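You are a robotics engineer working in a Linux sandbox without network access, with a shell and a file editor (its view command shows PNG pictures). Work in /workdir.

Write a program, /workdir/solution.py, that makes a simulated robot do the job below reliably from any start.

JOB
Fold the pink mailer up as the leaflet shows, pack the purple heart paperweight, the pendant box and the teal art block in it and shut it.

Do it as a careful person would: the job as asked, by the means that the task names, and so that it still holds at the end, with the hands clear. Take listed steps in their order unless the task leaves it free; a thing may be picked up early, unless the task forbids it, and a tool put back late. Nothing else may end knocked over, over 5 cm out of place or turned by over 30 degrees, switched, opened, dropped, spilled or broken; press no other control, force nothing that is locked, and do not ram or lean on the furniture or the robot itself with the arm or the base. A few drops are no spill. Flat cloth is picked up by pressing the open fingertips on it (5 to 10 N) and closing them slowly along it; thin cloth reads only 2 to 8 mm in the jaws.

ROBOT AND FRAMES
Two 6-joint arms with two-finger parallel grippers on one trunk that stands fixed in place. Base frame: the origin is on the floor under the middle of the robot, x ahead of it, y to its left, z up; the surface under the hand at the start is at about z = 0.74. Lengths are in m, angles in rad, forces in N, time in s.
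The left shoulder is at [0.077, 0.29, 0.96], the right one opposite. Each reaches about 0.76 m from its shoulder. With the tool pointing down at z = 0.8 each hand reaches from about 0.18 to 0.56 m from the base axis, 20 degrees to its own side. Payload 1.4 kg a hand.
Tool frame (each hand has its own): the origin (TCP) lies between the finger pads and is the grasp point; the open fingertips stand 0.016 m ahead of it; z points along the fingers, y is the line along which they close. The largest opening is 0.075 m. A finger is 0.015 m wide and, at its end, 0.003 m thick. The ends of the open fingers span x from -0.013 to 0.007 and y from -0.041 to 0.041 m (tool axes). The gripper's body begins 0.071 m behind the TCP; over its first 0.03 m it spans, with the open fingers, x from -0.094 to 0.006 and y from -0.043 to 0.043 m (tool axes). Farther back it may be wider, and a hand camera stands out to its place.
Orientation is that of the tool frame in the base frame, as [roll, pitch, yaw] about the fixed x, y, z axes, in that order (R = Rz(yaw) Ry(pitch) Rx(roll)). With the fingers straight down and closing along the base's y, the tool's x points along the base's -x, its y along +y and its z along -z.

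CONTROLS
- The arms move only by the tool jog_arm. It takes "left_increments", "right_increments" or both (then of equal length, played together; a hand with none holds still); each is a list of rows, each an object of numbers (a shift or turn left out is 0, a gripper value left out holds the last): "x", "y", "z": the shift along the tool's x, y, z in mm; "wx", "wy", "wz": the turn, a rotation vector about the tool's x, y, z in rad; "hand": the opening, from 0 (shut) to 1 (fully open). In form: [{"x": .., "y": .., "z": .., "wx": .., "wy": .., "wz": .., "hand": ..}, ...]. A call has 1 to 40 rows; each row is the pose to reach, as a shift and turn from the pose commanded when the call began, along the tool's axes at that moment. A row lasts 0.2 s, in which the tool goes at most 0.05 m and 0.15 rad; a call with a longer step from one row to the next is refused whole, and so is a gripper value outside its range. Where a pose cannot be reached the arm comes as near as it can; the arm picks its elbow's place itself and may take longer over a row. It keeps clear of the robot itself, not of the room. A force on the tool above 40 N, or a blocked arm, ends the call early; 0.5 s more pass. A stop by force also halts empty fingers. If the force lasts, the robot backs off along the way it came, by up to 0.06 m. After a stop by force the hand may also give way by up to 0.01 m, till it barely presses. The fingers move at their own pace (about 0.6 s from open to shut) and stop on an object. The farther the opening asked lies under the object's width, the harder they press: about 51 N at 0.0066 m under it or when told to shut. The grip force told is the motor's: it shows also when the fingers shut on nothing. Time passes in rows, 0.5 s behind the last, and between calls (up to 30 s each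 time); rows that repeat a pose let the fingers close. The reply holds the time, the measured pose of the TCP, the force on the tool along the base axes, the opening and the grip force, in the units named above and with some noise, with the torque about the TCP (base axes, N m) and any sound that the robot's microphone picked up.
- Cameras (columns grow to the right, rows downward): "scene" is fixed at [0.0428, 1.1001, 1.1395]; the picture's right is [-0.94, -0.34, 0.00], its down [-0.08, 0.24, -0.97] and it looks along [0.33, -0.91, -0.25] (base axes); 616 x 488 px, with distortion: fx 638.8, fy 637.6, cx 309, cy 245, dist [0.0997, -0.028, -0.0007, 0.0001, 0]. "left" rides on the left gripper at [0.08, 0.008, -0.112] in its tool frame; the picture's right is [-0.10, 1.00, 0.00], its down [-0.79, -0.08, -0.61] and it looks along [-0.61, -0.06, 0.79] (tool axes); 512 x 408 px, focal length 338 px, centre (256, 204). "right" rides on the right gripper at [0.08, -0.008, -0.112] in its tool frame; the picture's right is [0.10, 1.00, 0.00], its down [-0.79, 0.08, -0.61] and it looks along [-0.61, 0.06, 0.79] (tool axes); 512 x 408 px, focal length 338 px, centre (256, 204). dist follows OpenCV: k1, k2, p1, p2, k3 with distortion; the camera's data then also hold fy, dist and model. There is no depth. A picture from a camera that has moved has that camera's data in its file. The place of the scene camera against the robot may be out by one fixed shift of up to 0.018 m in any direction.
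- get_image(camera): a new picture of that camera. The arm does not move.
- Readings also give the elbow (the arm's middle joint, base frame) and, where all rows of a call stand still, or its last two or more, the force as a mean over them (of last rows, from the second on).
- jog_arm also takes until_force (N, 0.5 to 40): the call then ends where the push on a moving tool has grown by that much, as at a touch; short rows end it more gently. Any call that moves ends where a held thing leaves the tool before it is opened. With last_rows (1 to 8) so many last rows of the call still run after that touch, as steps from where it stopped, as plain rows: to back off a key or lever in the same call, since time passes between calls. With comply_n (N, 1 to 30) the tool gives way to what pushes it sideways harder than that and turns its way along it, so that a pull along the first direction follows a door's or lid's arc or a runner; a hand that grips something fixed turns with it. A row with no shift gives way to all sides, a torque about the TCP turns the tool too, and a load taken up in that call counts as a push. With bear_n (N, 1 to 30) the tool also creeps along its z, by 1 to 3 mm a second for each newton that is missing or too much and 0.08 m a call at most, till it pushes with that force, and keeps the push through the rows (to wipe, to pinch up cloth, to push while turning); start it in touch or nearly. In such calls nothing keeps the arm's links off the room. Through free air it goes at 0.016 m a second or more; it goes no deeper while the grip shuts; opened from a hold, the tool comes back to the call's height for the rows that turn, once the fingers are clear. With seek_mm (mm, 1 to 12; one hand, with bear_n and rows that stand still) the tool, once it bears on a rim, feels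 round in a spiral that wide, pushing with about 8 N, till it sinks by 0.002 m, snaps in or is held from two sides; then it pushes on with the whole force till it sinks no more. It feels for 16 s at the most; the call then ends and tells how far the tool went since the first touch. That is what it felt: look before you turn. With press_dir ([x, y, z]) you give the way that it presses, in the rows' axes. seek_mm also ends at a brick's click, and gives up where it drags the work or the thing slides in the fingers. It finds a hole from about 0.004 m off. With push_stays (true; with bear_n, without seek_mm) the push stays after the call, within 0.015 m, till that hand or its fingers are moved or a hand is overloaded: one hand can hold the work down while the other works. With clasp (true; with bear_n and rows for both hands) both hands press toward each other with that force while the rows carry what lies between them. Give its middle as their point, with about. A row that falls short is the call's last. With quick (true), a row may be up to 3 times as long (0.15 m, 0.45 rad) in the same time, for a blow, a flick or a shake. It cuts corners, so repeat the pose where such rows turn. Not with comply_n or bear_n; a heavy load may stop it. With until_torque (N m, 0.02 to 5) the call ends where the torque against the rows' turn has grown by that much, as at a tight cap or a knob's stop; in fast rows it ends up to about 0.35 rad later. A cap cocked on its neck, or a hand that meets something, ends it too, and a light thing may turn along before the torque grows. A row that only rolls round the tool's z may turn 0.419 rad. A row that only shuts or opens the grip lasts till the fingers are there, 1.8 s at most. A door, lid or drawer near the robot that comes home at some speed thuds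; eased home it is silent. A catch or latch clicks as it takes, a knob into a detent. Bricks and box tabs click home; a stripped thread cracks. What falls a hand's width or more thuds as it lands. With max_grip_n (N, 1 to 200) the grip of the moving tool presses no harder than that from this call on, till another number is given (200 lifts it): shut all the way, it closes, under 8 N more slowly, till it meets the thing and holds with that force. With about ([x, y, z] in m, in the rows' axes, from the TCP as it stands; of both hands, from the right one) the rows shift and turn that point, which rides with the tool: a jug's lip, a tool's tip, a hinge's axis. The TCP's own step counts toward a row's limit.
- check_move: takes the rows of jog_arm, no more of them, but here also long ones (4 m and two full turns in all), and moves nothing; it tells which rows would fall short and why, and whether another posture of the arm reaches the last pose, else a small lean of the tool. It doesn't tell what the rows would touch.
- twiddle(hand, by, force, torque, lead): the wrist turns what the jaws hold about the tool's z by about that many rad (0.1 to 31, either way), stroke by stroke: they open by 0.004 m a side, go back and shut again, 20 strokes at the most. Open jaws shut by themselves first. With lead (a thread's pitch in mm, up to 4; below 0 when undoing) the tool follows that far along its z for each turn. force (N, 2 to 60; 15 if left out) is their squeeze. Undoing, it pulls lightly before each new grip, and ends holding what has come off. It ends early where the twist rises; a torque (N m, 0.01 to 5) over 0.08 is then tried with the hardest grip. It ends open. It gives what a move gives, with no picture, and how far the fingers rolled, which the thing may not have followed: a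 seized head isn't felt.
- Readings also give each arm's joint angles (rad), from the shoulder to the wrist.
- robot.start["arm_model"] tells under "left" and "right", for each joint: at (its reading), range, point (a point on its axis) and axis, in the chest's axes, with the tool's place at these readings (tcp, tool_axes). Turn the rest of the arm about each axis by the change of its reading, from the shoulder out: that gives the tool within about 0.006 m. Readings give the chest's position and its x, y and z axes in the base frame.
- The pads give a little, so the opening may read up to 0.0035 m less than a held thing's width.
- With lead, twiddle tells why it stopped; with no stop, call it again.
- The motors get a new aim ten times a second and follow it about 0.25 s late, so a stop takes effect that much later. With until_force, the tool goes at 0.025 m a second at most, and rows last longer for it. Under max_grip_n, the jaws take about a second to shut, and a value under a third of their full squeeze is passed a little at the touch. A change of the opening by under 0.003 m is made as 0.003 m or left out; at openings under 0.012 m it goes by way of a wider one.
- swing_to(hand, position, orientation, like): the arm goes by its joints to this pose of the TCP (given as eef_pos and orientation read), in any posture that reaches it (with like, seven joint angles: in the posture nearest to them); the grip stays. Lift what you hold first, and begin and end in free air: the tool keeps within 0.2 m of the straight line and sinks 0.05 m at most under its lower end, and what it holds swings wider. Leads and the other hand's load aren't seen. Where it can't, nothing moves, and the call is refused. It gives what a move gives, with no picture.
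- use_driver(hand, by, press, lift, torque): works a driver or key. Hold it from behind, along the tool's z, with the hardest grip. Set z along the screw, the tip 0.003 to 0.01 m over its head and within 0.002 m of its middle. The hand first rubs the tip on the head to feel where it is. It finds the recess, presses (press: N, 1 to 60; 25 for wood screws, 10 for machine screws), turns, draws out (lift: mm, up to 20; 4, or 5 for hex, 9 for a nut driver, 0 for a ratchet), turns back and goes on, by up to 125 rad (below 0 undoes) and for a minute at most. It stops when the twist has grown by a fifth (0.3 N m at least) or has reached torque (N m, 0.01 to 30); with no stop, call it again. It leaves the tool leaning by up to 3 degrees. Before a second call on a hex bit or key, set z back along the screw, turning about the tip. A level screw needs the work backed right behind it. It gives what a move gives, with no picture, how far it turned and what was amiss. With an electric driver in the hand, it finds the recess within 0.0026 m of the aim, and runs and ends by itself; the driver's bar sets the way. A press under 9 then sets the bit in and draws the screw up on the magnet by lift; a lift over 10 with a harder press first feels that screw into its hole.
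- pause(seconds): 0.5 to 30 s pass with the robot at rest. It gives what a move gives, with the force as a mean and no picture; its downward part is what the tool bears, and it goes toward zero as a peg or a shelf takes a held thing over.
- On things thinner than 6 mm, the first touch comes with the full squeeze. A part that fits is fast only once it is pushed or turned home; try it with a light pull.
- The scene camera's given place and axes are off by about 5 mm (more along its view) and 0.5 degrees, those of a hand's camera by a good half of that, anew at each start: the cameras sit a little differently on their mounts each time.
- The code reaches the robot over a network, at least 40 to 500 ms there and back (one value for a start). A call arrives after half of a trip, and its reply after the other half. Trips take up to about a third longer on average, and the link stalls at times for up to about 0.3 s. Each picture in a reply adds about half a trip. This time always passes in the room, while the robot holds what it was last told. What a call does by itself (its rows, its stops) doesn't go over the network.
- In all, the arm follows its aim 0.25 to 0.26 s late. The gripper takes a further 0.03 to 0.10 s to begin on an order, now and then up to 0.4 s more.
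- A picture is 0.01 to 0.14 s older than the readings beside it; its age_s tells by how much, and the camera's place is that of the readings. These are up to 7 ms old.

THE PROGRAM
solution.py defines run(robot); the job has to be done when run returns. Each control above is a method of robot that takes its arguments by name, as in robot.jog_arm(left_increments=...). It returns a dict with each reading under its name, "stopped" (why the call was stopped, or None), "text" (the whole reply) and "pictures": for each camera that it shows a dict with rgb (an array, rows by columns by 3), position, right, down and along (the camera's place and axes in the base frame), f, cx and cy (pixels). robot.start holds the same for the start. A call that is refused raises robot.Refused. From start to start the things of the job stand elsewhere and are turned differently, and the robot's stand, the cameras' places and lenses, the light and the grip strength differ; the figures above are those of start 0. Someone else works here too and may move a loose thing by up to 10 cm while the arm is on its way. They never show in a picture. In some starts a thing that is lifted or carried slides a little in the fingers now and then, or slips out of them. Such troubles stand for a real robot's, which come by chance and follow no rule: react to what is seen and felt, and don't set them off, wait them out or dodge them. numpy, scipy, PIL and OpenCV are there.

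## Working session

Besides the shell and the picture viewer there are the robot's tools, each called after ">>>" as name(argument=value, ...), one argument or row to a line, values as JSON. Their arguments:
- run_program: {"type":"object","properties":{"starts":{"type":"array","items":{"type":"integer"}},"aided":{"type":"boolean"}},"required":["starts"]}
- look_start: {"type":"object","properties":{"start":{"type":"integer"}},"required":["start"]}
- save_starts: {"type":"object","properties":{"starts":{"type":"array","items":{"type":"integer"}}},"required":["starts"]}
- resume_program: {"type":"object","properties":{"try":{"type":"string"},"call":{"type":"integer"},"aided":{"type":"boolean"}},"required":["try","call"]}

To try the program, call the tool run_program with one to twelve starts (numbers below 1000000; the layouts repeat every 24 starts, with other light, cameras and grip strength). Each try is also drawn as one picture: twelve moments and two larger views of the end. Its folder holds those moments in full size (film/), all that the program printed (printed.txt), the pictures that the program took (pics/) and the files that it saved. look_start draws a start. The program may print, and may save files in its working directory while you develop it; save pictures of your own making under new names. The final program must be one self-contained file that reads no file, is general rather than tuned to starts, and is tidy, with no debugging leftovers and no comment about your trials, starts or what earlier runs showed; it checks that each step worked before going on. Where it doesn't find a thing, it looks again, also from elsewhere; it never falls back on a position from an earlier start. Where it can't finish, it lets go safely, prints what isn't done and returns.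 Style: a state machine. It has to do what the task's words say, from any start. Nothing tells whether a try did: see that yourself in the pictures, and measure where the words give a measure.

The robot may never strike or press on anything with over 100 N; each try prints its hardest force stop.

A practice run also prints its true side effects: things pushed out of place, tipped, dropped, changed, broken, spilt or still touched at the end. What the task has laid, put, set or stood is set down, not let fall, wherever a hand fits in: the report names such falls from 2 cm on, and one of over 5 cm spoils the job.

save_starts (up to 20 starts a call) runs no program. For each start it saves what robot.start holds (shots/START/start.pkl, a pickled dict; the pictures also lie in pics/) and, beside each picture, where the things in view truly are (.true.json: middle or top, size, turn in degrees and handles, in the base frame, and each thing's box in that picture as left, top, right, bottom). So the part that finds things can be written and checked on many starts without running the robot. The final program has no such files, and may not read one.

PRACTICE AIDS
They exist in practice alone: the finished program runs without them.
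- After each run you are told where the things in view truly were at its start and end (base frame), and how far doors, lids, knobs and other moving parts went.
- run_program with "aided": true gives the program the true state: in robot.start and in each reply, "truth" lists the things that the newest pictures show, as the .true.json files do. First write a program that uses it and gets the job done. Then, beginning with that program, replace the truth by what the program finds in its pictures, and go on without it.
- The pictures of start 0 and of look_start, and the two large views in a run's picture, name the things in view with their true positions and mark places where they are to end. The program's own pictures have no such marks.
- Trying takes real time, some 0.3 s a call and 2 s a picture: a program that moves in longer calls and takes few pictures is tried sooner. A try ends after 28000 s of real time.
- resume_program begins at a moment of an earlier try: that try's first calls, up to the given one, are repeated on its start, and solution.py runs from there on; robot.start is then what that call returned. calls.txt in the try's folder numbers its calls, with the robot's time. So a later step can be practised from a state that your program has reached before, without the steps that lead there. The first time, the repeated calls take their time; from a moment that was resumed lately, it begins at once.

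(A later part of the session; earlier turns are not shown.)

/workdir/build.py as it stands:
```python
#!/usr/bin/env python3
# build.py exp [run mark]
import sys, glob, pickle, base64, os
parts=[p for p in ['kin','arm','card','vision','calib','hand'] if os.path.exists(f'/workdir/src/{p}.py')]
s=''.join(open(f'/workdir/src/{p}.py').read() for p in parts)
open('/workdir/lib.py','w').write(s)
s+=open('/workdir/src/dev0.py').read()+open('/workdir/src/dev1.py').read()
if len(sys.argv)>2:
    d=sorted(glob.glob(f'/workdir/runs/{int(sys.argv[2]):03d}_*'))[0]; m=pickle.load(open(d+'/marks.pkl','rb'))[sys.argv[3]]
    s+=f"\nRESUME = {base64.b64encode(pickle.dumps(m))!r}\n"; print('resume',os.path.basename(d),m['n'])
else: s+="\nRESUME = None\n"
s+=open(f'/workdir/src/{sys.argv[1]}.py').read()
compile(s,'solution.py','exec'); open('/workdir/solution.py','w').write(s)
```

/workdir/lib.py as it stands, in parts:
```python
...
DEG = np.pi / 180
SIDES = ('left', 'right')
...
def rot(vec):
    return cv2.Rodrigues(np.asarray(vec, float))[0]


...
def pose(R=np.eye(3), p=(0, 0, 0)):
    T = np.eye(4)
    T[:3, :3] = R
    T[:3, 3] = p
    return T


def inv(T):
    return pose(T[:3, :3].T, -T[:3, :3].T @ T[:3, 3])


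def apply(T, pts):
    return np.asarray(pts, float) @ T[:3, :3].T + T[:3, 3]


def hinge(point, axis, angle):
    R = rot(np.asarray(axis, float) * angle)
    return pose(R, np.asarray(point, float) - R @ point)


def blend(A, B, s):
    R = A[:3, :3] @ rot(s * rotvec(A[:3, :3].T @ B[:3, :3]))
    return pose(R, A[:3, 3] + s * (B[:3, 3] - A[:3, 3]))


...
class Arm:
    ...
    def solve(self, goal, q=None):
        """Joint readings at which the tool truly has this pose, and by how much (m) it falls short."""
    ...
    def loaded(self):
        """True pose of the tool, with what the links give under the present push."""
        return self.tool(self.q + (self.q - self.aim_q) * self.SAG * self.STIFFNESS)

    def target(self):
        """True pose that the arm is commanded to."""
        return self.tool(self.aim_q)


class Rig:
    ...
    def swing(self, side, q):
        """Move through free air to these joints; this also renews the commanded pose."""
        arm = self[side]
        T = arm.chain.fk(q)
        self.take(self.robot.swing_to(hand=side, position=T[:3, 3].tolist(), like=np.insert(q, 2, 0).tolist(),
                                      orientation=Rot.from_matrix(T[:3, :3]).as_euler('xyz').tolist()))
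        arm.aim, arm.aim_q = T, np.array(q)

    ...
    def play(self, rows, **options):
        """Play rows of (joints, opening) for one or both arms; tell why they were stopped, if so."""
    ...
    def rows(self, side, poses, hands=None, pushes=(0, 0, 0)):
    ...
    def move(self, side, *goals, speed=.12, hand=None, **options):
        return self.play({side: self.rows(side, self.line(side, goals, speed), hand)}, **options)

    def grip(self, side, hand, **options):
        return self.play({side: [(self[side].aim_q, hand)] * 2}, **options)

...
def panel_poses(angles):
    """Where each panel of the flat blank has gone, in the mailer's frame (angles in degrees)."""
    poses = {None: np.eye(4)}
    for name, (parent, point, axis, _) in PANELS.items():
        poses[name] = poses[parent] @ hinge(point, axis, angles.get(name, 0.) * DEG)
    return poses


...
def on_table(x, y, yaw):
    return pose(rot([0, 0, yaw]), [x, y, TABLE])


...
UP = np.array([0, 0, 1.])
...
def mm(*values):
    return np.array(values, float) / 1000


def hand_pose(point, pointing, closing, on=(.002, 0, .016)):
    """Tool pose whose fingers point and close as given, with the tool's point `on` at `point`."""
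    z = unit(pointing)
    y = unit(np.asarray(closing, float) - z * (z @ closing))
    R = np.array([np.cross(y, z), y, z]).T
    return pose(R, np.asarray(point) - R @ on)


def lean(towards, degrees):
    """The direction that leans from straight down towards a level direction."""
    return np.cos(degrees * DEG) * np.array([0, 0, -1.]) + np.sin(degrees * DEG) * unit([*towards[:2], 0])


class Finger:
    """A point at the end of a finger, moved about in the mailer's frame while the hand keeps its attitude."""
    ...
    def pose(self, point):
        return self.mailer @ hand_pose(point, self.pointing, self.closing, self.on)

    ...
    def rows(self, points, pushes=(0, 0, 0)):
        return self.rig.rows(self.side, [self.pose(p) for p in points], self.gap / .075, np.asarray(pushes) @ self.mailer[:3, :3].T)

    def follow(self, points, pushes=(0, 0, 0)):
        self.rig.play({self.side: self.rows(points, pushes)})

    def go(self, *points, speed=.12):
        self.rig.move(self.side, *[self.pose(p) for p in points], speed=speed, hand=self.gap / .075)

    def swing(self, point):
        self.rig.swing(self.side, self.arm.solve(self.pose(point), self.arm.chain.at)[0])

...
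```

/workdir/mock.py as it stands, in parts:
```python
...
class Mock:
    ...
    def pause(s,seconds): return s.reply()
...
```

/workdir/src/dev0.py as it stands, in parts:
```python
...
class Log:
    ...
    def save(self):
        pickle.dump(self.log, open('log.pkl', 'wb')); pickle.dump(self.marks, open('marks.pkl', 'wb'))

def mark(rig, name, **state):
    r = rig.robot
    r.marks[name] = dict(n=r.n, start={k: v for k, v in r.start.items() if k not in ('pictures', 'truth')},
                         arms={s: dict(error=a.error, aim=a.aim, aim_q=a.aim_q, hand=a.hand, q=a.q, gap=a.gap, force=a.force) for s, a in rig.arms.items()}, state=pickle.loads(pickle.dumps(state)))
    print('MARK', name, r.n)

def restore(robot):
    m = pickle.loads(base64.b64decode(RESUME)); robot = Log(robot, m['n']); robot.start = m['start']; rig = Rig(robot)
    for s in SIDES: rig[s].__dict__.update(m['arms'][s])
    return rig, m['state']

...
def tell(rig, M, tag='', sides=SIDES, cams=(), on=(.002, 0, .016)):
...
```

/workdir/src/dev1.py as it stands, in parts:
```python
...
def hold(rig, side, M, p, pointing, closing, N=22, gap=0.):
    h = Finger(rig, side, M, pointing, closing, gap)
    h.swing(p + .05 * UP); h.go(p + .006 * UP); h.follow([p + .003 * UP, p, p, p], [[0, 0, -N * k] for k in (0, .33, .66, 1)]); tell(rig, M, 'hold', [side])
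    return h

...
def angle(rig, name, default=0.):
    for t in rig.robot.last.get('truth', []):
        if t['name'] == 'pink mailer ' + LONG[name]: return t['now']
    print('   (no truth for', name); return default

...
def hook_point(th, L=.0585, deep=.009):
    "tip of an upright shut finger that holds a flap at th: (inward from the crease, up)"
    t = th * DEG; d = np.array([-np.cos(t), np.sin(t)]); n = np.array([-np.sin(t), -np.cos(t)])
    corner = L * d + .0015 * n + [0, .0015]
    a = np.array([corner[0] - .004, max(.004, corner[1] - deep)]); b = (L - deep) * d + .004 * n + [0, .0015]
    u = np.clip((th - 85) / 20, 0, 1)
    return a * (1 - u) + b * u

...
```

```bash
cd /workdir && cat geo.py && cat > src/e9.py <<'EOF'

def run(robot):
    rig, st = restore(robot); place = st['place']
    try:
        M = on_table(*place)
        h = hold(rig, 'right', M, mm(150, 15, 3), lean(-X, 25), -X, 22)
        f = Finger(rig, 'left', M, lean([1, .3, 0], 25), Y, 0)
        def at(th): p = hook_point(th, deep=.012); return np.array([.030, -.0515 + p[0], p[1]])
        def normal(th): return np.array([0, np.sin(th * DEG), np.cos(th * DEG)])
        last = 60; f.go(at(last) - .01 * Y)
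        for top, wait in ((140, 0), (165, 0), (165, 10)):
            ths = np.linspace(last, top, int((top - last) / 7) + 2)
            f.follow([at(t) for t in ths] + [at(top)], [2. * normal(max(t, 55)) for t in ths] + [2 * normal(top)])
            if wait: rig.robot.pause(seconds=wait)
            tell(rig, M, f'top {top}', ['left'], ['scene'])
            f.follow([at(t) for t in np.linspace(top, last, int((top - last) / 7) + 2)]); tell(rig, M, f'   back {last:.0f}', [], ['left'])
        F = angle(rig, 'F', 72); mark(rig, 'front', place=place)
        f = Finger(rig, 'left', M, lean([1, .2, 0], 38), Y, 0)
        def ear(name, th, d=33, s=30, off=7, **a):
            g = -1 if 'front' in name else 1
            return apply(panel_poses({**a, name: th})[name], mm(-85 - d, g * (51.5 + s), 1.5 - off))
        f.go(mm(30, -95, 80), mm(-118, -90, 70), ear('front earL', -15, front=F)); last = -15
        for top, wait in ((90, 0), (125, 0), (160, 0), (160, 10)):
            ths = np.linspace(last, top, int((top - last) / 10) + 2)
            f.follow([ear('front earL', t, front=F) for t in list(ths) + [top]])
            if wait: rig.robot.pause(seconds=wait)
            tell(rig, M, f'ear {top}', ['left'], ['left', 'scene']); last = 25
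            f.follow([ear('front earL', t, front=F) for t in np.linspace(top, last, int((top - last) / 10) + 2)]); tell(rig, M, '   back', [], ['left'])
        mark(rig, 'ear', place=place)
    finally:
        rig.robot.save()
EOF
./py build.py e9 31 free && ./py mock.py | grep -E '!|Err|Fail'
```

```text
# offline clearance model
from lib import *
from scipy.spatial import cKDTree
def gripper_points(gap):
    P=[];tag=[]
    zs=np.r_[16,14,12,9,6,3,0,np.arange(-4,-61,-4)]
    for z in zs:
        xmin=np.interp(-z,[-16,0,20,40,52,60],[2,-15,-40,-63,-95,-95]); t=np.interp(-z,[-16,-14,0,10,20,40,52,60],[1.5,3,5,8,13,23,36,38])
        for g in (1,-1):
            for x in np.linspace(xmin,5,max(2,int((5-xmin)/5)+1)):
                for y in np.linspace(0,t,max(2,int(t/6)+1)): P.append((x,g*(gap*500+y),z)); tag.append('tip' if z>=0 else 'finger')
    for z in (-60,-72,-85):
        for x in np.linspace(-94,6,15):
            for y in np.linspace(-43,43,13): P.append((x,y,z)); tag.append('palm')
    for z in np.arange(-90,-176,-8):
        for a in np.arange(0,6.28,.3): P.append((-44+30*np.cos(a),30*np.sin(a),z)); tag.append('motor')
    for x in np.arange(-14,80,6):
        for d in ((5,0),(-5,0),(0,5),(0,-5)): P.append((x,d[0],-112+d[1])); tag.append('stalk')
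    for x in (74,88,102):
        for y in (-20,-10,0,10,20):
            for z in (-128,-116,-104): P.append((x,y,z)); tag.append('cam')
    return np.array(P)/1000,np.array(tag)
SPH=np.array([unit(v) for v in np.random.RandomState(0).randn(80,3)])
def arm_points(arm,q,gap):
    T=arm.tool(q); P,tag=gripper_points(gap); P=[apply(T,P)]; tag=list(tag)
    _,pts,ax=arm.chain.frames(q+arm.error[:6]); pts=apply(arm.base(arm.error),pts)
    for a,b,r,n in ((pts[1],pts[2],.04,'upper'),(pts[2],pts[3],.04,'fore'),(pts[3],pts[4],.04,'wrist'),(pts[4],pts[4]+ax[4]*.045,.035,'j5'),(pts[4],pts[4]-ax[4]*.03,.03,'j5')):
        for s in np.linspace(0,1,8): P.append(a+s*(b-a)+r*SPH); tag+=[n]*len(SPH)
    return np.vstack(P),np.array(tag)
def poly_dist(p2,outline):
    a=outline; b=np.roll(outline,-1,0); d=b-a
    t=np.clip(((p2[:,None]-a)*d).sum(-1)/(d*d).sum(-1),0,1)
    dist=np.linalg.norm(p2[:,None]-a-t[...,None]*d,axis=-1).min(1)
    x,y=p2[:,0:1],p2[:,1:2]
    ins=(((a[:,1]>y)!=(b[:,1]>y))&(x<(b[:,0]-a[:,0])*(y-a[:,1])/(b[:,1]-a[:,1]+1e-12)+a[:,0])).sum(1)%2==1
    return np.where(ins,0,dist)
def panel_clear(P,tag,M,angles,skip=('tip',),limit=.012):
    out=[]; keep=~np.isin(tag,skip); P=P[keep]; tag=tag[keep]
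    for n,T in panel_poses(angles).items():
        if n is None: continue
        L=apply(inv(M@T),P); near=np.abs(L[:,2]-.0015)<limit+.002
        if not near.any(): continue
        d=np.hypot(poly_dist(L[near,:2],PANELS[n][3]),np.maximum(np.abs(L[near,2]-.0015)-.0015,0))
        if d.min()<limit: out.append(f"{n}~{tag[near][d.argmin()]}:{d.min()*1e3:.0f}")
    z=P[:,2][~np.isin(tag,('upper',))]-TABLE
    if z.min()<limit: out.append(f"table~{tag[~np.isin(tag,('upper',))][z.argmin()]}:{z.min()*1e3:.0f}")
    return out
def arm_clear(A,B):
    d,i=cKDTree(B[0]).query(A[0]); k=d.argmin(); return d[k],A[1][k],B[1][i[k]]
def margins(arm,q): return np.minimum(q-arm.chain.range[:,0],arm.chain.range[:,1]-q)/DEG
def draw(sets,M,angles,out='tmp/m1.png',s=1100):
    im=np.full((520,1500,3),255,'u1'); Mi=inv(M)
    views=[((0,1),(250,330)),((1,2),(750,470)),((0,2),(1250,470))]
    for (i,j),(ox,oy) in views:
        def px(p): return np.c_[ox+s*p[:,i],oy-s*p[:,j]].astype('i4')
        for P,c in zip(sets,((200,80,0),(0,140,0))):
            u=px(apply(Mi,P)); ok=(np.abs(u[:,0]-ox)<248)&(u[:,1]>=0)&(u[:,1]<520); im[u[ok,1],u[ok,0]]=c
        for n,T in panel_poses(angles).items():
            if n: cv2.polylines(im,[px(apply(T,np.c_[PANELS[n][3],np.full(len(PANELS[n][3]),.0015)]))],True,(120,60,255),1)
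    cv2.imwrite(out,im)
def ideal_rig(start=0):
    import pickle
    class R: pass
    R.start=pickle.load(open(f'/workdir/shots/{start}/start.pkl','rb'))
    return Rig(R)
resume 031_start0 175
```

>>> resume_program(
  try="031_start0",
  call=175,
  aided=true,
)

```text
start 0: the program ran to its end; ended at 370 s after 39 calls; force stops 0; side effects: mailer right roll is still touched; mailer right inner is still touched; picture: runs/032_start0/film.png
truly, at the start (base frame, m): pink mailer middle [0.405, -0.06, 0.741], turned -68.0 degrees; purple heart paperweight middle [0.484, 0.293, 0.748], turned 101.0 degrees; pink mailer inside top [0.408, -0.058, 0.743], turned -68.0 degrees; pendant box middle [0.691, 0.121, 0.748], turned 87.0 degrees; teal art block middle [0.436, -0.408, 0.748], turned 35.0 degrees; pink mailer front wall middle [0.33, -0.089, 0.741], turned to 0.0 degrees (shut 90.0, open 0.0); pink mailer right front ear middle [0.371, -0.189, 0.741], turned to -0.0 degrees (shut 90.0, open 0.0); pink mailer left inner wall middle [0.337, 0.109, 0.741], turned to -0.0 degrees (shut 90.0, open 0.0); pink mailer left wall top middle [0.349, 0.08, 0.741], turned to -0.0 degrees (shut 90.0, open 0.0); pink mailer left outer wall middle [0.361, 0.05, 0.741], turned to -0.0 degrees (shut 90.0, open 0.0); pink mailer left front ear middle [0.291, 0.011, 0.741], turned to -0.0 degrees (shut 90.0, open 0.0); pink mailer right outer wall middle [0.448, -0.169, 0.741], turned to -0.0 degrees (shut 90.0, open 0.0); pink mailer right wall top middle [0.46, -0.199, 0.741], turned to -0.0 degrees (shut 90.0, open 0.0); pink mailer left back ear middle [0.438, 0.069, 0.741], turned to 0.0 degrees (shut 90.0, open 0.0); pink mailer right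 inner wall middle [0.472, -0.228, 0.741], turned to -0.0 degrees (shut 90.0, open 0.0); pink mailer back wall middle [0.479, -0.03, 0.741], turned to -0.0 degrees (shut 90.0, open 0.0)
truly, at the end (base frame, m): pink mailer middle [0.441, 0.0, 0.742], turned -98.0 degrees; purple heart paperweight middle [0.484, 0.293, 0.748], turned 101.0 degrees; pink mailer inside top [0.445, 0.0, 0.743], turned -98.0 degrees; pendant box middle [0.691, 0.121, 0.748], turned 87.0 degrees; teal art block middle [0.436, -0.408, 0.748], turned 35.0 degrees; pink mailer right wall top middle [0.421, -0.148, 0.741], turned to -1.0 degrees (shut 90.0, open 0.0); pink mailer left front ear middle [0.407, 0.113, 0.769], turned to 3.5 degrees (shut 90.0, open 0.0); pink mailer right inner wall middle [0.416, -0.179, 0.742], turned to 1.4 degrees (shut 90.0, open 0.0); pink mailer right outer wall middle [0.425, -0.116, 0.742], turned to -0.2 degrees (shut 90.0, open 0.0); pink mailer right back ear middle [0.494, -0.115, 0.764], turned to -1.3 degrees (shut 90.0, open 0.0); pink mailer left outer wall middle [0.457, 0.117, 0.742], turned to 0.1 degrees (shut 90.0, open 0.0); pink mailer left wall top middle [0.461, 0.149, 0.742], turned to 1.2 degrees (shut 90.0, open 0.0); pink mailer right front ear middle [0.367, -0.095, 0.77], turned to -27.4 degrees (shut 90.0, open 0.0); pink mailer left inner wall middle [0.466, 0.18, 0.743], turned to 1.2 degrees (shut 90.0, open 0.0); pink mailer front wall middle [0.391, 0.007, 0.77], turned to 92.5 degrees (shut 90.0, open 0.0); pink mailer right lid wing middle [0.54, -0.112, 0.83], turned to -0.2 degrees (shut 90.0, open 0.0)
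truly, parts that move: pink mailer front wall turns from 90 (shut) to 0 (open) degrees: 0 at the start, 0 to 155.4 on the way, 92.5 at the end; pink mailer right front ear turns from 90 (shut) to 0 (open) degrees: -0 at the start, -54.2 to 0.2 on the way, -27.4 at the end; pink mailer left inner wall turns from 90 (shut) to 0 (open) degrees: -0 at the start, -0 to 1.4 on the way, 1.2 at the end; pink mailer left wall top turns from 90 (shut) to 0 (open) degrees: -0 at the start, -0 to 4.9 on the way, 1.2 at the end; pink mailer left outer wall turns from 90 (shut) to 0 (open) degrees: -0 at the start, -8.4 to 0.7 on the way, 0.1 at the end; pink mailer left front ear turns from 90 (shut) to 0 (open) degrees: -0 at the start, -54.2 to 18.5 on the way, 3.5 at the end; pink mailer right outer wall turns from 90 (shut) to 0 (open) degrees: -0 at the start, -0.2 to 2.1 on the way, -0.2 at the end; pink mailer right wall top turns from 90 (shut) to 0 (open) degrees: -0 at the start, -1 to 0.1 on the way, -1 at the end
178 hold  r:[149.3  10.9   2.6] d[-30.5  -8.   30. ] P[  1.2   0.7 -18. ] g0.0 B=54 F=72 beR=-1 iR=1 M=[424, -3, 742],-92,t0
181 top 140  l:[ 33.7 -18.8  37.3] d[ 3.7 -4.8  2.8] P[-0.1  1.5 -2.6] g0.4 B=54 F=136 feL=-1 beR=-1 feR=-1 iR=1 tR=-1 M=[424, -3, 742],-92,t0
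183    back 60  B=54 F=76 feL=-1 beR=-1 feR=-1 iR=1 tR=-1 M=[424, -3, 742],-92,t0
185 top 165  l:[ 33.  -14.3  31.2] d[ 4.3 -6.7 15.7] P[  3.3   4.4 -15.8] g0.2 B=54 F=145 feL=-15 beR=-1 feR=-15 iR=1 tR=-1 M=[424, -3, 741],-92,t0
187    back 60  B=54 F=83 feL=-7 beR=-1 feR=-7 iR=1 tR=-1 M=[424, -3, 742],-92,t0
190 top 165  l:[ 31.  -14.8  29.2] d[ 2.3 -7.2 13.7] P[  3.2   4.  -14. ] g0.2 B=55 F=155 feL=-54 beR=-1 feR=-54 iR=1 tR=-1 M=[425, -3, 741],-92,t0
192    back 60  B=55 F=92 feL=-28 beR=-1 feR=-28 iR=1 tR=-1 M=[425, -3, 742],-92,t0
MARK front 192
196 ear 90  l:[-102.9  -40.8   23.7] d[-11.7 -23.3  -7. ] P[ 4.7  4.2 -5.4] g0.2 F=118 beL=-1 feL=18 iL=1 oL=-8 tL=5 beR=-1 feR=-28 iR=1 oR=2 tR=-1 M=[426, -2, 745],-92,t2
198    back  F=96 beL=-1 feL=5 iL=1 tL=1 beR=-1 feR=-28 iR=1 tR=-1 M=[427, -2, 742],-93,t0
201 ear 125  l:[-87.9 -41.8  21.1] d[-16.8 -22.4  -9.8] P[ 5.6  3.8 -4.3] g0.2 F=114 beL=-1 feL=9 iL=1 oL=-2 tL=1 beR=-1 feR=-28 iR=1 tR=-1 M=[430, -2, 742],-94,t1
203    back  F=92 feL=4 iL=1 tL=1 beR=-1 feR=-28 iR=1 tR=-1 M=[435, -1, 742],-96,t0
206 ear 160  l:[-58.1 -35.8  28.3] d[-2.5 -3.4 -3.1] P[-0.1  0.4  1. ] g0.6 F=102 beL=-1 feL=3 tL=1 beR=-1 feR=-28 iR=1 tR=-1 M=[436, -1, 742],-96,t0
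208    back  F=92 feL=4 iL=1 tL=1 beR=-1 feR=-28 iR=1 tR=-1 M=[439, 0, 742],-97,t0
212 ear 160  l:[-57.1 -34.3  29.4] d[-1.5 -1.9 -1.9] P[-0.4  0.1  1. ] g0.6 F=94 beL=-1 feL=4 tL=1 beR=-1 feR=-27 iR=1 tR=-1 M=[439, 0, 742],-97,t0
214    back  F=92 feL=4 iL=1 tL=1 beR=-1 feR=-27 iR=1 tR=-1 M=[441, 0, 742],-98,t0
MARK ear 214
```

```bash
cd /workdir
cat >> src/dev1.py <<'EOF'

def pinch_wall(rig, side, M, x=45, tilt=40, depth=20, th=90):
    g = 1 if side == 'right' else -1
    def at(th, d=depth): return M @ panel_poses({'front': th})['front'] @ hand_pose(mm(g * x, -110 + d, 1.5), [-g * np.sin(tilt * DEG), np.cos(tilt * DEG), 0], -g * UP, (.003, 0, .016))
    rig.swing(side, rig[side].solve(at(th, -40), rig[side].chain.at)[0]); rig.grip(side, .45)
    rig.move(side, at(th), speed=.08); rig.grip(side, 0., max_grip_n=40)
    tell(rig, M, 'pinched', [side])
    rig.play({side: rig.rows(side, [at(90)] * 2, 0., [0, 0, -6])})
    return at

def ear_point(name, th, d=31, s=35, off=7, **a):
    g = -1 if 'front' in name else 1; h = -1 if name[-1] == 'L' else 1
    return apply(panel_poses({**a, name: th})[name], mm(h * (85 + d), g * (51.5 + s), 1.5 - off))
EOF
cat > src/e10.py <<'EOF'

def run(robot):
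    rig, st = restore(robot); place = st['place']
    try:
        M = on_table(*place)
        h = Finger(rig, 'right', M, lean(-X, 25), -X); h.follow([mm(150, 15, 3)] * 2); h.go(mm(160, 15, 120))
        f = Finger(rig, 'left', M, lean([1, .2, 0], 38), Y, 0); f.go(mm(20, -100, 90), mm(-118, -100, 80))
        at = pinch_wall(rig, 'right', M); mark(rig, 'held', place=place)
        for name, first, a in (('front earL', -45, dict(front=90)), ('back earL', -30, dict(back=70))):
            p = ear_point(name, first, **a); f.go(mm(-150, -60, 90), p + mm(-40, 0, 40), p + mm(-30, 0, 0), p); last = first
            for top, wait in ((90, 0), (165, 10)):
                ths = np.linspace(last, top, int((top - last) / 10) + 2); last = top
                f.follow([ear_point(name, t, **a) for t in list(ths) + [top]])
                tell(rig, M, f'ear {top}', ['left'], ['left', 'scene'])
                if wait: rig.robot.pause(seconds=wait)
            p = ear_point(name, 120, **a); f.go(p, p + mm(-20, 0, 50)); tell(rig, M, '   back', [], ['left'])
        mark(rig, 'ears', place=place)
    finally:
        rig.robot.save()
EOF
./py build.py e10 32 front && ./py mock.py | grep -E '!|Err|Fail'
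```

```text
resume 032_start0 192
```

>>> resume_program(
  try="032_start0",
  call=192,
  aided=true,
)

```text
start 0: the program ran to its end; ended at 386 s after 28 calls; force stops 0; side effects: mailer front is still touched; picture: runs/033_start0/film.png
truly, at the start (base frame, m): pink mailer middle [0.405, -0.06, 0.741], turned -68.0 degrees; purple heart paperweight middle [0.484, 0.293, 0.748], turned 101.0 degrees; pink mailer inside top [0.408, -0.058, 0.743], turned -68.0 degrees; pendant box middle [0.691, 0.121, 0.748], turned 87.0 degrees; teal art block middle [0.436, -0.408, 0.748], turned 35.0 degrees; pink mailer front wall middle [0.33, -0.089, 0.741], turned to 0.0 degrees (shut 90.0, open 0.0); pink mailer right front ear middle [0.371, -0.189, 0.741], turned to -0.0 degrees (shut 90.0, open 0.0); pink mailer left inner wall middle [0.337, 0.109, 0.741], turned to -0.0 degrees (shut 90.0, open 0.0); pink mailer left wall top middle [0.349, 0.08, 0.741], turned to -0.0 degrees (shut 90.0, open 0.0); pink mailer left outer wall middle [0.361, 0.05, 0.741], turned to -0.0 degrees (shut 90.0, open 0.0); pink mailer left front ear middle [0.291, 0.011, 0.741], turned to -0.0 degrees (shut 90.0, open 0.0); pink mailer right outer wall middle [0.448, -0.169, 0.741], turned to -0.0 degrees (shut 90.0, open 0.0); pink mailer right wall top middle [0.46, -0.199, 0.741], turned to -0.0 degrees (shut 90.0, open 0.0); pink mailer left back ear middle [0.438, 0.069, 0.741], turned to 0.0 degrees (shut 90.0, open 0.0); pink mailer right inner wall middle [0.472, -0.228, 0.741], turned to -0.0 degrees (shut 90.0, open 0.0); pink mailer back wall middle [0.479, -0.03, 0.741], turned to -0.0 degrees (shut 90.0, open 0.0)
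truly, at the end (base frame, m): pink mailer middle [0.426, -0.004, 0.742], turned -93.0 degrees; purple heart paperweight middle [0.484, 0.293, 0.748], turned 101.0 degrees; pink mailer inside top [0.43, -0.004, 0.743], turned -93.0 degrees; pendant box middle [0.691, 0.121, 0.748], turned 87.0 degrees; teal art block middle [0.436, -0.408, 0.748], turned 35.0 degrees; pink mailer right front ear middle [0.359, -0.106, 0.769], turned to -27.4 degrees (shut 90.0, open 0.0); pink mailer front wall middle [0.374, -0.002, 0.77], turned to 90.1 degrees (shut 90.0, open 0.0); pink mailer left back ear middle [0.476, 0.08, 0.777], turned to 86.8 degrees (shut 90.0, open 0.0); pink mailer left lid wing middle [0.536, 0.088, 0.835], turned to 0.8 degrees (shut 90.0, open 0.0); pink mailer right outer wall middle [0.42, -0.122, 0.742], turned to 0.2 degrees (shut 90.0, open 0.0); pink mailer left front ear middle [0.401, 0.079, 0.769], turned to 98.0 degrees (shut 90.0, open 0.0); pink mailer left outer wall middle [0.432, 0.113, 0.742], turned to -0.0 degrees (shut 90.0, open 0.0); pink mailer left wall top middle [0.433, 0.146, 0.742], turned to 0.3 degrees (shut 90.0, open 0.0); pink mailer right wall top middle [0.418, -0.154, 0.742], turned to -0.4 degrees (shut 90.0, open 0.0); pink mailer lid middle [0.531, -0.01, 0.835], turned to -0.2 degrees (shut 90.0, open 0.0); pink mailer right back ear middle [0.486, -0.115, 0.765], turned to -1.3 degrees (shut 90.0, open 0.0)
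truly, parts that move: pink mailer front wall turns from 90 (shut) to 0 (open) degrees: 0 at the start, 0 to 155.4 on the way, 90.1 at the end; pink mailer right front ear turns from 90 (shut) to 0 (open) degrees: -0 at the start, -54.2 to 0.2 on the way, -27.4 at the end; pink mailer left inner wall turns from 90 (shut) to 0 (open) degrees: -0 at the start, -0.1 to -0 on the way, -0.1 at the end; pink mailer left wall top turns from 90 (shut) to 0 (open) degrees: -0 at the start, -0 to 0.3 on the way, 0.3 at the end; pink mailer left outer wall turns from 90 (shut) to 0 (open) degrees: -0 at the start, -0 to 0.7 on the way, -0 at the end; pink mailer left front ear turns from 90 (shut) to 0 (open) degrees: -0 at the start, -54.2 to 163.7 on the way, 98 at the end; pink mailer right outer wall turns from 90 (shut) to 0 (open) degrees: -0 at the start, -0.1 to 0.2 on the way, 0.2 at the end; pink mailer right wall top turns from 90 (shut) to 0 (open) degrees: -0 at the start, -0.8 to 0.1 on the way, -0.4 at the end
199 pinched  r:[ 44.5 -51.7  41.7] d[ 0.2 -0.2  1.1] P[-1.3  0.2 -2. ] g2.5 B=55 F=90 feL=-28 beR=-1 feR=-28 iR=1 M=[424, -2, 741],-92,t0
MARK held 200
204 ear 90  l:[-96.  -25.2  35.1] d[-4.7 -4.7 -2. ] P[ 1.7  1.  -1.6] g0.6 B=55 F=90 beL=-1 feL=85 beR=-1 feR=-28 M=[425, -3, 742],-93,t0
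207 ear 165  l:[-59.2 -32.3  35.8] d[-3.1  4.4 -1.3] P[ 0.  -1.1  1.6] g0.4 B=55 F=90 beL=-1 feL=163 beR=-1 feR=-28 M=[425, -3, 742],-92,t0
210    back  B=55 F=90 beL=-1 feL=98 beR=-1 feR=-28 M=[425, -3, 742],-92,t0
214 ear 90  l:[-101.7   41.2   43.7] d[-10.5   6.9  -2. ] P[ 2.8 -1.  -0.4] g0.4 B=86 F=90 beL=73 feL=98 wL=1 feR=-28 M=[426, -4, 742],-93,t0
217 ear 165  l:[-59.2  49.1  40.1] d[-3.1 -0.4  0. ] P[ 1.5  0.4 -1.5] g0.6 B=60 F=90 beL=145 feL=98 wL=1 feR=-27 M=[426, -4, 742],-93,t0
220    back  F=90 beL=87 feL=98 wL=1 beR=-1 feR=-27 M=[426, -4, 742],-93,t0
MARK ears 220
```

```bash
cd /workdir && cat >> src/dev1.py <<'EOF'

def roll_pose(M, th, psi, tilt, gap, off, deep=14, y=-8, beta=20, h=-1):
    tag = 'L' if h < 0 else 'R'
    p = apply(panel_poses({'outer' + tag: th, 'top' + tag: psi / 2, 'inner' + tag: psi / 2})['inner' + tag], mm(h * (210.5 - deep), y, -off))
    z = rot(Y * h * tilt * DEG) @ lean(Y, beta); c = rot(Y * h * tilt * DEG) @ -X
    return M @ hand_pose(p, z, c, (.003, h * gap / 2, .016))
EOF
cat > src/e11.py <<'EOF'

def run(robot):
    rig, st = restore(robot); place = st['place']
    try:
        M = on_table(*place); held = M @ panel_poses({'front': 90})['front'] @ hand_pose(mm(45, -90, 1.5), [-np.sin(40 * DEG), np.cos(40 * DEG), 0], -UP, (.003, 0, .016))
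        tilted = M @ hinge([.088, 0, 0], Y, 7 * DEG) @ inv(M) @ held
        T = roll_pose(M, 15, 0, 45, 0, 14)
        rig.move('left', pose(p=[0, 0, .03]) @ rig['left'].target()); rig.swing('left', rig['left'].solve(M @ pose(p=mm(-40, 0, 60)) @ inv(M) @ T, rig['left'].chain.at)[0])
        rig.move('right', held, tilted, speed=.05); tell(rig, M, 'tilted', SIDES, ['left', 'scene'])
        rig.move('left', M @ pose(p=mm(-40, 0, 0)) @ inv(M) @ T, T, speed=.08)
        rig.play({'right': rig.rows('right', [blend(tilted, held, .5), held, held], 0., [[0, 0, 0], [0, 0, -3], [0, 0, -8]])}); tell(rig, M, 'under', SIDES, ['left', 'scene'])
        mark(rig, 'under', place=place)
        rig.play({'left': rig.rows('left', [roll_pose(M, t, 0, 45, 0, 2 + 14 * np.tan(max(0, 55 - t) * DEG)) for t in np.linspace(15, 90, 12)], 0.)})
        tell(rig, M, 'up', SIDES, ['left', 'scene']); mark(rig, 'up', place=place)
        for psis in ((10, 20, 30, 40, 50, 60, 70, 80, 90), (100, 110, 120, 130, 140), (150, 160, 170, 175, 175)):
            gaps = np.interp(psis, [0, 20, 80, 110, 140, 160, 175], [0, 0, .07, .065, .045, .03, .018])
            rig.play({'left': rig.rows('left', [roll_pose(M, 90, p, np.interp(p, [0, 100, 130], [45, 8, 0]), g, 1) for p, g in zip(psis, gaps)], gaps / .075)})
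            tell(rig, M, f'psi {psis[-1]}', SIDES, ['left', 'scene'])
        mark(rig, 'down', place=place)
        rig.grip('left', 0., max_grip_n=25); rig.robot.pause(seconds=2); tell(rig, M, 'squeezed', SIDES, ['left', 'scene'])
        rig.grip('left', .4); rig.move('left', pose(p=[0, 0, .09]) @ rig['left'].target()); tell(rig, M, 'released', SIDES, ['left', 'scene']); mark(rig, 'rolled', place=place)
    finally:
        rig.robot.save()
EOF
./py build.py e11 33 ears && ./py mock.py | grep -E '!|Err|Fail'
```

```text
resume 033_start0 220
```

>>> resume_program(
  try="033_start0",
  call=220,
  aided=true,
)

```text
start 0: the program ran to its end; ended at 416 s after 29 calls; force stops 0; side effects: mailer front is still touched; picture: runs/034_start0/film.png
truly, at the start (base frame, m): pink mailer middle [0.405, -0.06, 0.741], turned -68.0 degrees; purple heart paperweight middle [0.484, 0.293, 0.748], turned 101.0 degrees; pink mailer inside top [0.408, -0.058, 0.743], turned -68.0 degrees; pendant box middle [0.691, 0.121, 0.748], turned 87.0 degrees; teal art block middle [0.436, -0.408, 0.748], turned 35.0 degrees; pink mailer front wall middle [0.33, -0.089, 0.741], turned to 0.0 degrees (shut 90.0, open 0.0); pink mailer right front ear middle [0.371, -0.189, 0.741], turned to -0.0 degrees (shut 90.0, open 0.0); pink mailer left inner wall middle [0.337, 0.109, 0.741], turned to -0.0 degrees (shut 90.0, open 0.0); pink mailer left wall top middle [0.349, 0.08, 0.741], turned to -0.0 degrees (shut 90.0, open 0.0); pink mailer left outer wall middle [0.361, 0.05, 0.741], turned to -0.0 degrees (shut 90.0, open 0.0); pink mailer left front ear middle [0.291, 0.011, 0.741], turned to -0.0 degrees (shut 90.0, open 0.0); pink mailer right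 outer wall middle [0.448, -0.169, 0.741], turned to -0.0 degrees (shut 90.0, open 0.0); pink mailer right wall top middle [0.46, -0.199, 0.741], turned to -0.0 degrees (shut 90.0, open 0.0); pink mailer left back ear middle [0.438, 0.069, 0.741], turned to 0.0 degrees (shut 90.0, open 0.0); pink mailer right inner wall middle [0.472, -0.228, 0.741], turned to -0.0 degrees (shut 90.0, open 0.0); pink mailer back wall middle [0.479, -0.03, 0.741], turned to -0.0 degrees (shut 90.0, open 0.0)
truly, at the end (base frame, m): pink mailer middle [0.426, -0.005, 0.742], turned -92.0 degrees; purple heart paperweight middle [0.484, 0.293, 0.748], turned 101.0 degrees; pink mailer inside top [0.43, -0.005, 0.743], turned -92.0 degrees; pendant box middle [0.691, 0.121, 0.748], turned 87.0 degrees; teal art block middle [0.436, -0.408, 0.748], turned 35.0 degrees; pink mailer right front ear middle [0.36, -0.107, 0.769], turned to -27.4 degrees (shut 90.0, open 0.0); pink mailer left inner wall middle [0.43, 0.095, 0.806], turned to 66.0 degrees (shut 90.0, open 0.0); pink mailer front wall middle [0.375, -0.003, 0.77], turned to 89.7 degrees (shut 90.0, open 0.0); pink mailer left wall top middle [0.431, 0.12, 0.79], turned to 35.8 degrees (shut 90.0, open 0.0); pink mailer left front ear middle [0.401, 0.081, 0.769], turned to 89.5 degrees (shut 90.0, open 0.0); pink mailer right outer wall middle [0.422, -0.122, 0.742], turned to 0.8 degrees (shut 90.0, open 0.0); pink mailer left outer wall middle [0.431, 0.102, 0.764], turned to 50.8 degrees (shut 90.0, open 0.0); pink mailer left back ear middle [0.475, 0.079, 0.776], turned to 86.7 degrees (shut 90.0, open 0.0); pink mailer left lid wing middle [0.533, 0.089, 0.837], turned to 0.8 degrees (shut 90.0, open 0.0); pink mailer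 right back ear middle [0.487, -0.115, 0.766], turned to -1.1 degrees (shut 90.0, open 0.0); pink mailer back wall middle [0.492, -0.007, 0.767], turned to 61.6 degrees (shut 90.0, open 0.0)
truly, parts that move: pink mailer front wall turns from 90 (shut) to 0 (open) degrees: 0 at the start, 0 to 92.4 on the way, 89.7 at the end; pink mailer right front ear turns from 90 (shut) to 0 (open) degrees: -0 at the start, -27.5 to -0 on the way, -27.4 at the end; pink mailer left inner wall turns from 90 (shut) to 0 (open) degrees: -0 at the start, -0.1 to 116.1 on the way, 66 at the end; pink mailer left wall top turns from 90 (shut) to 0 (open) degrees: -0 at the start, -0 to 65.7 on the way, 35.8 at the end; pink mailer left outer wall turns from 90 (shut) to 0 (open) degrees: -0 at the start, -0 to 89.8 on the way, 50.8 at the end; pink mailer left front ear turns from 90 (shut) to 0 (open) degrees: -0 at the start, -27.5 to 163.7 on the way, 89.5 at the end; pink mailer right outer wall turns from 90 (shut) to 0 (open) degrees: -0 at the start, -0.1 to 2.8 on the way, 0.8 at the end; pink mailer right wall top turns from 90 (shut) to 0 (open) degrees: -0 at the start, -0.8 to 2.3 on the way, 1.3 at the end
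225 tilted  l:[-238.1   -7.2   73.9] d[-1.  -0.1 -0.9] P[ 0.6  0.2 -0.1] g0.6 r:[ 48.6 -49.9  48.1] d[-0.9  1.6  2.4] P[-1.7 -0.1 -2.2] g2.5 B=60 F=90 feL=98 beR=-1 feR=-27 iR=1 oR=3 tR=2 M=[426, -3, 752],-92,t5
229 under  l:[-200.4   -6.6   12.1] d[-3.4  0.5 -2.7] P[1.6 0.3 0. ] g0.4 r:[ 45.8 -50.6  41.9] d[-13.    8.5  14.2] P[-1.5  0.  -9.3] g2.5 B=60 F=90 beL=87 feL=98 iL=4 oL=8 tL=5 beR=-1 feR=-27 oR=1 tR=1 M=[426, -6, 742],-92,t0
MARK under 229
232 up  l:[-93.9  -8.8 107.5] d[-2.  -1.7 -2.6] P[0.5 0.4 0.2] g0.4 r:[ 45.7 -50.6  41.9] d[-13.1   8.5  14.2] P[-1.5  0.  -9.3] g2.5 F=90 beL=87 feL=98 iL=6 wL=1 oL=82 tL=7 beR=-1 feR=-27 oR=1 tR=1 M=[426, -6, 741],-92,t0
MARK up 232
235 psi 90  l:[-67.6  -3.9  65.3] d[6.  3.2 4.9] P[-0.5  0.2 -2.4] g69.9 r:[ 45.6 -50.5  41.8] d[-13.2   8.6  14.1] P[-1.3 -0.  -9. ] g2.5 B=60 F=90 beL=92 feL=98 iL=17 wL=1 oL=89 tL=65 feR=-27 oR=1 tR=1 M=[426, -6, 741],-92,t0
238 psi 140  l:[-70.1  -4.2  33.2] d[4.5 2.8 2.4] P[-0.8 -0.  -1.1] g50.6 r:[ 45.5 -50.5  41.8] d[-13.3   8.6  14.1] P[-1.3 -0.  -8.9] g2.5 B=60 F=90 beL=89 feL=98 iL=69 wL=1 oL=87 tL=65 beR=-1 feR=-27 oR=1 tR=1 M=[426, -6, 741],-92,t0
241 psi 175  l:[-77.5  -2.8  21.9] d[6.6 4.2 4.5] P[-1.   0.2 -2.8] g25.0 r:[ 45.3 -50.3  41.8] d[-13.5   8.8  14.1] P[-1.1 -0.1 -8.7] g2.5 B=61 F=90 beL=90 feL=92 iL=105 wL=1 oL=89 tL=56 feR=-27 oR=1 tR=1 M=[426, -5, 741],-92,t0
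MARK down 241
245 squeezed  l:[-80.8  -3.5  21.3] d[3.3 3.6 3.9] P[-0.4  0.3 -3. ] g17.4 r:[ 45.3 -50.3  41.8] d[-13.5   8.8  14.1] P[-1.1 -0.1 -8.7] g2.5 B=62 F=90 beL=90 feL=90 iL=116 wL=1 oL=90 tL=54 feR=-27 oR=1 tR=1 M=[426, -5, 741],-92,t0
249 released  l:[-82.4  -7.6 105.5] d[ 1.8 -0.6 -2. ] P[-0.6 -0.2  2.1] g30.0 r:[ 44.9 -50.1  41.8] d[-13.9   9.   14.1] P[-0.9 -0.1 -8.4] g2.5 F=90 beL=87 feL=90 iL=66 wL=1 oL=51 tL=36 beR=-1 feR=-27 oR=1 tR=1 M=[426, -5, 742],-92,t0
MARK rolled 249
```

```bash
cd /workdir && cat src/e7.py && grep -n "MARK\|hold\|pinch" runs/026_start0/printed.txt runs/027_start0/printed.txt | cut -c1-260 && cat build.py
```

```text
def on_tuck(M, th, la, tu, depth=18, beta=25, off=0.):
    return M @ panel_poses(dict(back=th, lid=la, tuck=tu))['tuck'] @ hand_pose(mm(0, 262 - depth, 1.5 + off), [np.sin(beta * DEG), -np.cos(beta * DEG), 0], -UP, (.003, 0, .016))

def run(robot):
    rig, st = restore(robot); place = st['place']
    try:
        M = on_table(*place)
        rig.move('right', pose(p=[0, 0, .05]) @ rig['right'].loaded())
        hold(rig, 'right', M, mm(20, -36, 3), lean(Y, 54), Y, 12)
        last = np.array([22, 12, 8.])
        def drive(A, push=0):
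            nonlocal last
            n = int(abs(A[0] - last[0]) / 5) + 2
            rig.play({'left': rig.rows('left', [on_tuck(M, *(last + (A - last) * u)) for u in np.linspace(0, 1, n)[1:]], pushes=M[:3, :3] @ [0, -push, -push])}); last = np.array(A)
            tell(rig, M, str(A), ['left'])
        rig.robot.get_image(camera='scene')
        drive((70, 8, -15))
        for top in (130, 142):
            drive((top, 5, 84 - top), 1.5); rig.robot.get_image(camera='scene')
            drive((top - 52, 1, -15)); rig.grip('left', 1); rig.robot.pause(seconds=1); tell(rig, M, 'free', ['left'], ['scene']); rig.grip('left', 0)
        drive((90, 1, -15))
        mark(rig, 'over', place=place)
        rig.move('right', pose(p=[0, 0, .05]) @ rig['right'].loaded()); park(rig, 'right')
        goal = np.array([.41, -.01, -90 * DEG]); M2 = on_table(*goal)
        rig.play({'left': rig.rows('left', [on_tuck(blend(M, M2, u), 90, 1, -15 + 35 * u) for u in np.linspace(0, 1, 20)[1:]])}); tell(rig, M2, 'carried', ['left'], ['scene'])
        rig.grip('left', .6); rig.move('left', rig['left'].target() @ pose(p=[0, 0, -.04])); tell(rig, M2, 'free', ['left'], ['scene'])
        park(rig, 'left')
        mark(rig, 'B', place=goal)
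    finally:
        rig.robot.save()
runs/026_start0/printed.txt:3:86 pinched  l:[ -0.8 214.4 101.2] d[-1.7  1.1 -3.3] P[ 0.4 -0.   0.9] g2.5 B=22 lid=12 tuck=8 M=[390, -39, 742],-17,t0
runs/026_start0/printed.txt:4:MARK pinched 86
runs/026_start0/printed.txt:12:MARK back 102
runs/027_start0/printed.txt:1:90 hold  r:[ 18.7 -33.9   6.4] d[-2.4 21.1 33.3] P[  0.6  -2.1 -10.8] g0.0 B=20 F=3 lid=10 tuck=9 M=[388, -43, 744],-17,t3
runs/027_start0/printed.txt:10:MARK over 107
runs/027_start0/printed.txt:13:MARK B 115
#!/usr/bin/env python3
# build.py exp [run mark]
import sys, glob, pickle, base64, os
parts=[p for p in ['kin','arm','card','vision','calib','hand'] if os.path.exists(f'/workdir/src/{p}.py')]
s=''.join(open(f'/workdir/src/{p}.py').read() for p in parts)
open('/workdir/lib.py','w').write(s)
s+=open('/workdir/src/dev0.py').read()+open('/workdir/src/dev1.py').read()
if len(sys.argv)>2:
    d=sorted(glob.glob(f'/workdir/runs/{int(sys.argv[2]):03d}_*'))[0]; m=pickle.load(open(d+'/marks.pkl','rb'))[sys.argv[3]]
    s+=f"\nRESUME = {base64.b64encode(pickle.dumps(m))!r}\n"; print('resume',os.path.basename(d),m['n'])
else: s+="\nRESUME = None\n"
s+=open(f'/workdir/src/{sys.argv[1]}.py').read()
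compile(s,'solution.py','exec'); open('/workdir/solution.py','w').write(s)
```

```bash
cd /workdir
cat >> src/dev1.py <<'EOF'

def let_go(rig, side, gap=.03, back=.06):
    a = rig[side]; T = a.loaded()
    rig.play({side: rig.rows(side, [T] * 2)}); rig.grip(side, gap / .075); rig.move(side, T @ pose(p=[0, 0, -back]))

def fold_ear(rig, side, M, name, first, top=165, tilt=38, **a):
    h = -1 if side == 'left' else 1
    f = Finger(rig, side, M, lean([-h, .2, 0], tilt), -h * Y, 0)
    p = ear_point(name, first, **a); f.go(mm(h * 150, -60, 90), p + mm(h * 40, 0, 40), p + mm(h * 30, 0, 0), p)
    f.follow([ear_point(name, t, **a) for t in list(np.linspace(first, top, int((top - first) / 10) + 2)) + [top]])
    tell(rig, M, f'ear {top}', [side], [side]); rig.robot.pause(seconds=10)
    p = ear_point(name, 120, **a); f.go(p, p + mm(h * 20, 0, 50)); tell(rig, M, '   back', [], [side])

def roll(rig, side, M, held, beta=27, y=-12):
    h, other = (-1, 'right') if side == 'left' else (1, 'left')
    def rp(*a): return roll_pose(M, *a, y=y, beta=beta, h=h)
    def shift(T, *d): return M @ pose(p=mm(*d)) @ inv(M) @ T
    tilted = M @ hinge([-h * .088, 0, 0], Y, -h * 7 * DEG) @ inv(M) @ held
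    T = rp(15, 0, 45, 0, 14)
    rig.swing(side, rig[side].solve(shift(T, h * 40, 0, 70), rig[side].chain.at)[0]); rig.grip(side, 0)
    rig.move(other, held, tilted, speed=.05); tell(rig, M, 'tilted', [], [side])
    rig.move(side, shift(T, h * 40, 0, 0), T, speed=.08)
    rig.play({other: rig.rows(other, [blend(tilted, held, .5), held, held], 0., [[0, 0, 0], [0, 0, -3], [0, 0, -8]])}); tell(rig, M, 'under', [], [side])
    rig.play({side: rig.rows(side, [rp(t, 0, 45, 0, 2 + 14 * np.tan(max(0, 55 - t) * DEG)) for t in np.linspace(15, 90, 12)], 0.)})
    tell(rig, M, 'up', [], [side])
    for psis in ((10, 20, 30, 40, 50, 60, 70, 80, 90), (100, 110, 120, 130, 140), (150, 160, 170, 175, 175)):
        gaps = np.interp(psis, [0, 20, 80, 110, 140, 160, 175], [0, 0, .07, .065, .045, .03, .018])
        rig.play({side: rig.rows(side, [rp(90, p, np.interp(p, [0, 100, 130], [45, 8, 0]), g, 1) for p, g in zip(psis, gaps)], gaps / .075)})
        tell(rig, M, f'psi {psis[-1]}', [side], [side])
EOF
cat > src/e12.py <<'EOF'

def run(robot):
    rig, st = restore(robot); place = st['place']
    try:
        M = on_table(*place)
        rig.move('left', pose(p=[0, .03, .05]) @ rig['left'].target()); let_go(rig, 'right'); rig.move('right', pose(p=[0, -.08, .02]) @ rig['right'].target())
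        pinch_wall(rig, 'left', M)
        fold_ear(rig, 'right', M, 'front earR', -45, front=90)
        fold_ear(rig, 'right', M, 'back earR', -30, top=172, back=72)
        B = angle(rig, 'B', 60); mark(rig, 'ears', place=place)
        def on_ear(B, out=0): return M @ panel_poses({'back': B, 'back earR': 90})['back earR'] @ hand_pose(mm(85 + 28, 51.5 + 35, 1.5), [-np.sin(48 * DEG), -np.cos(48 * DEG), 0], UP, (.003, 0, .016)) @ pose(p=[0, 0, -out])
        rig.swing('right', rig['right'].solve(on_ear(B, .07), rig['right'].chain.at)[0]); rig.grip('right', .45)
        rig.move('right', on_ear(B), speed=.08); rig.grip('right', 0, max_grip_n=45); tell(rig, M, 'ear pinched', ['right'], ['right'])
        rig.play({'right': rig.rows('right', [on_ear(b) for b in np.linspace(B, 91, 7)] + [on_ear(91)], 0., [[0, 0, 0]] * 7 + [[0, 0, -4]])}); tell(rig, M, 'upright', ['right'], ['right', 'scene'])
        let_go(rig, 'left'); rig.move('left', pose(p=[0, .08, .02]) @ rig['left'].target()); mark(rig, 'upright', place=place)
        roll(rig, 'left', M, on_ear(91)); mark(rig, 'down', place=place)
        rig.grip('left', 0., max_grip_n=25); rig.robot.pause(seconds=2); tell(rig, M, 'squeezed', SIDES, ['left', 'scene'])
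        rig.grip('left', .4); rig.move('left', rig['left'].target() @ pose(p=[0, 0, -.09])); tell(rig, M, 'released', [], ['left', 'scene']); mark(rig, 'rolled', place=place)
    finally:
        rig.robot.save()
EOF
./py build.py e12 33 ears && ./py mock.py | grep -E '!|Err|Fail'
```

```text
resume 033_start0 220
```

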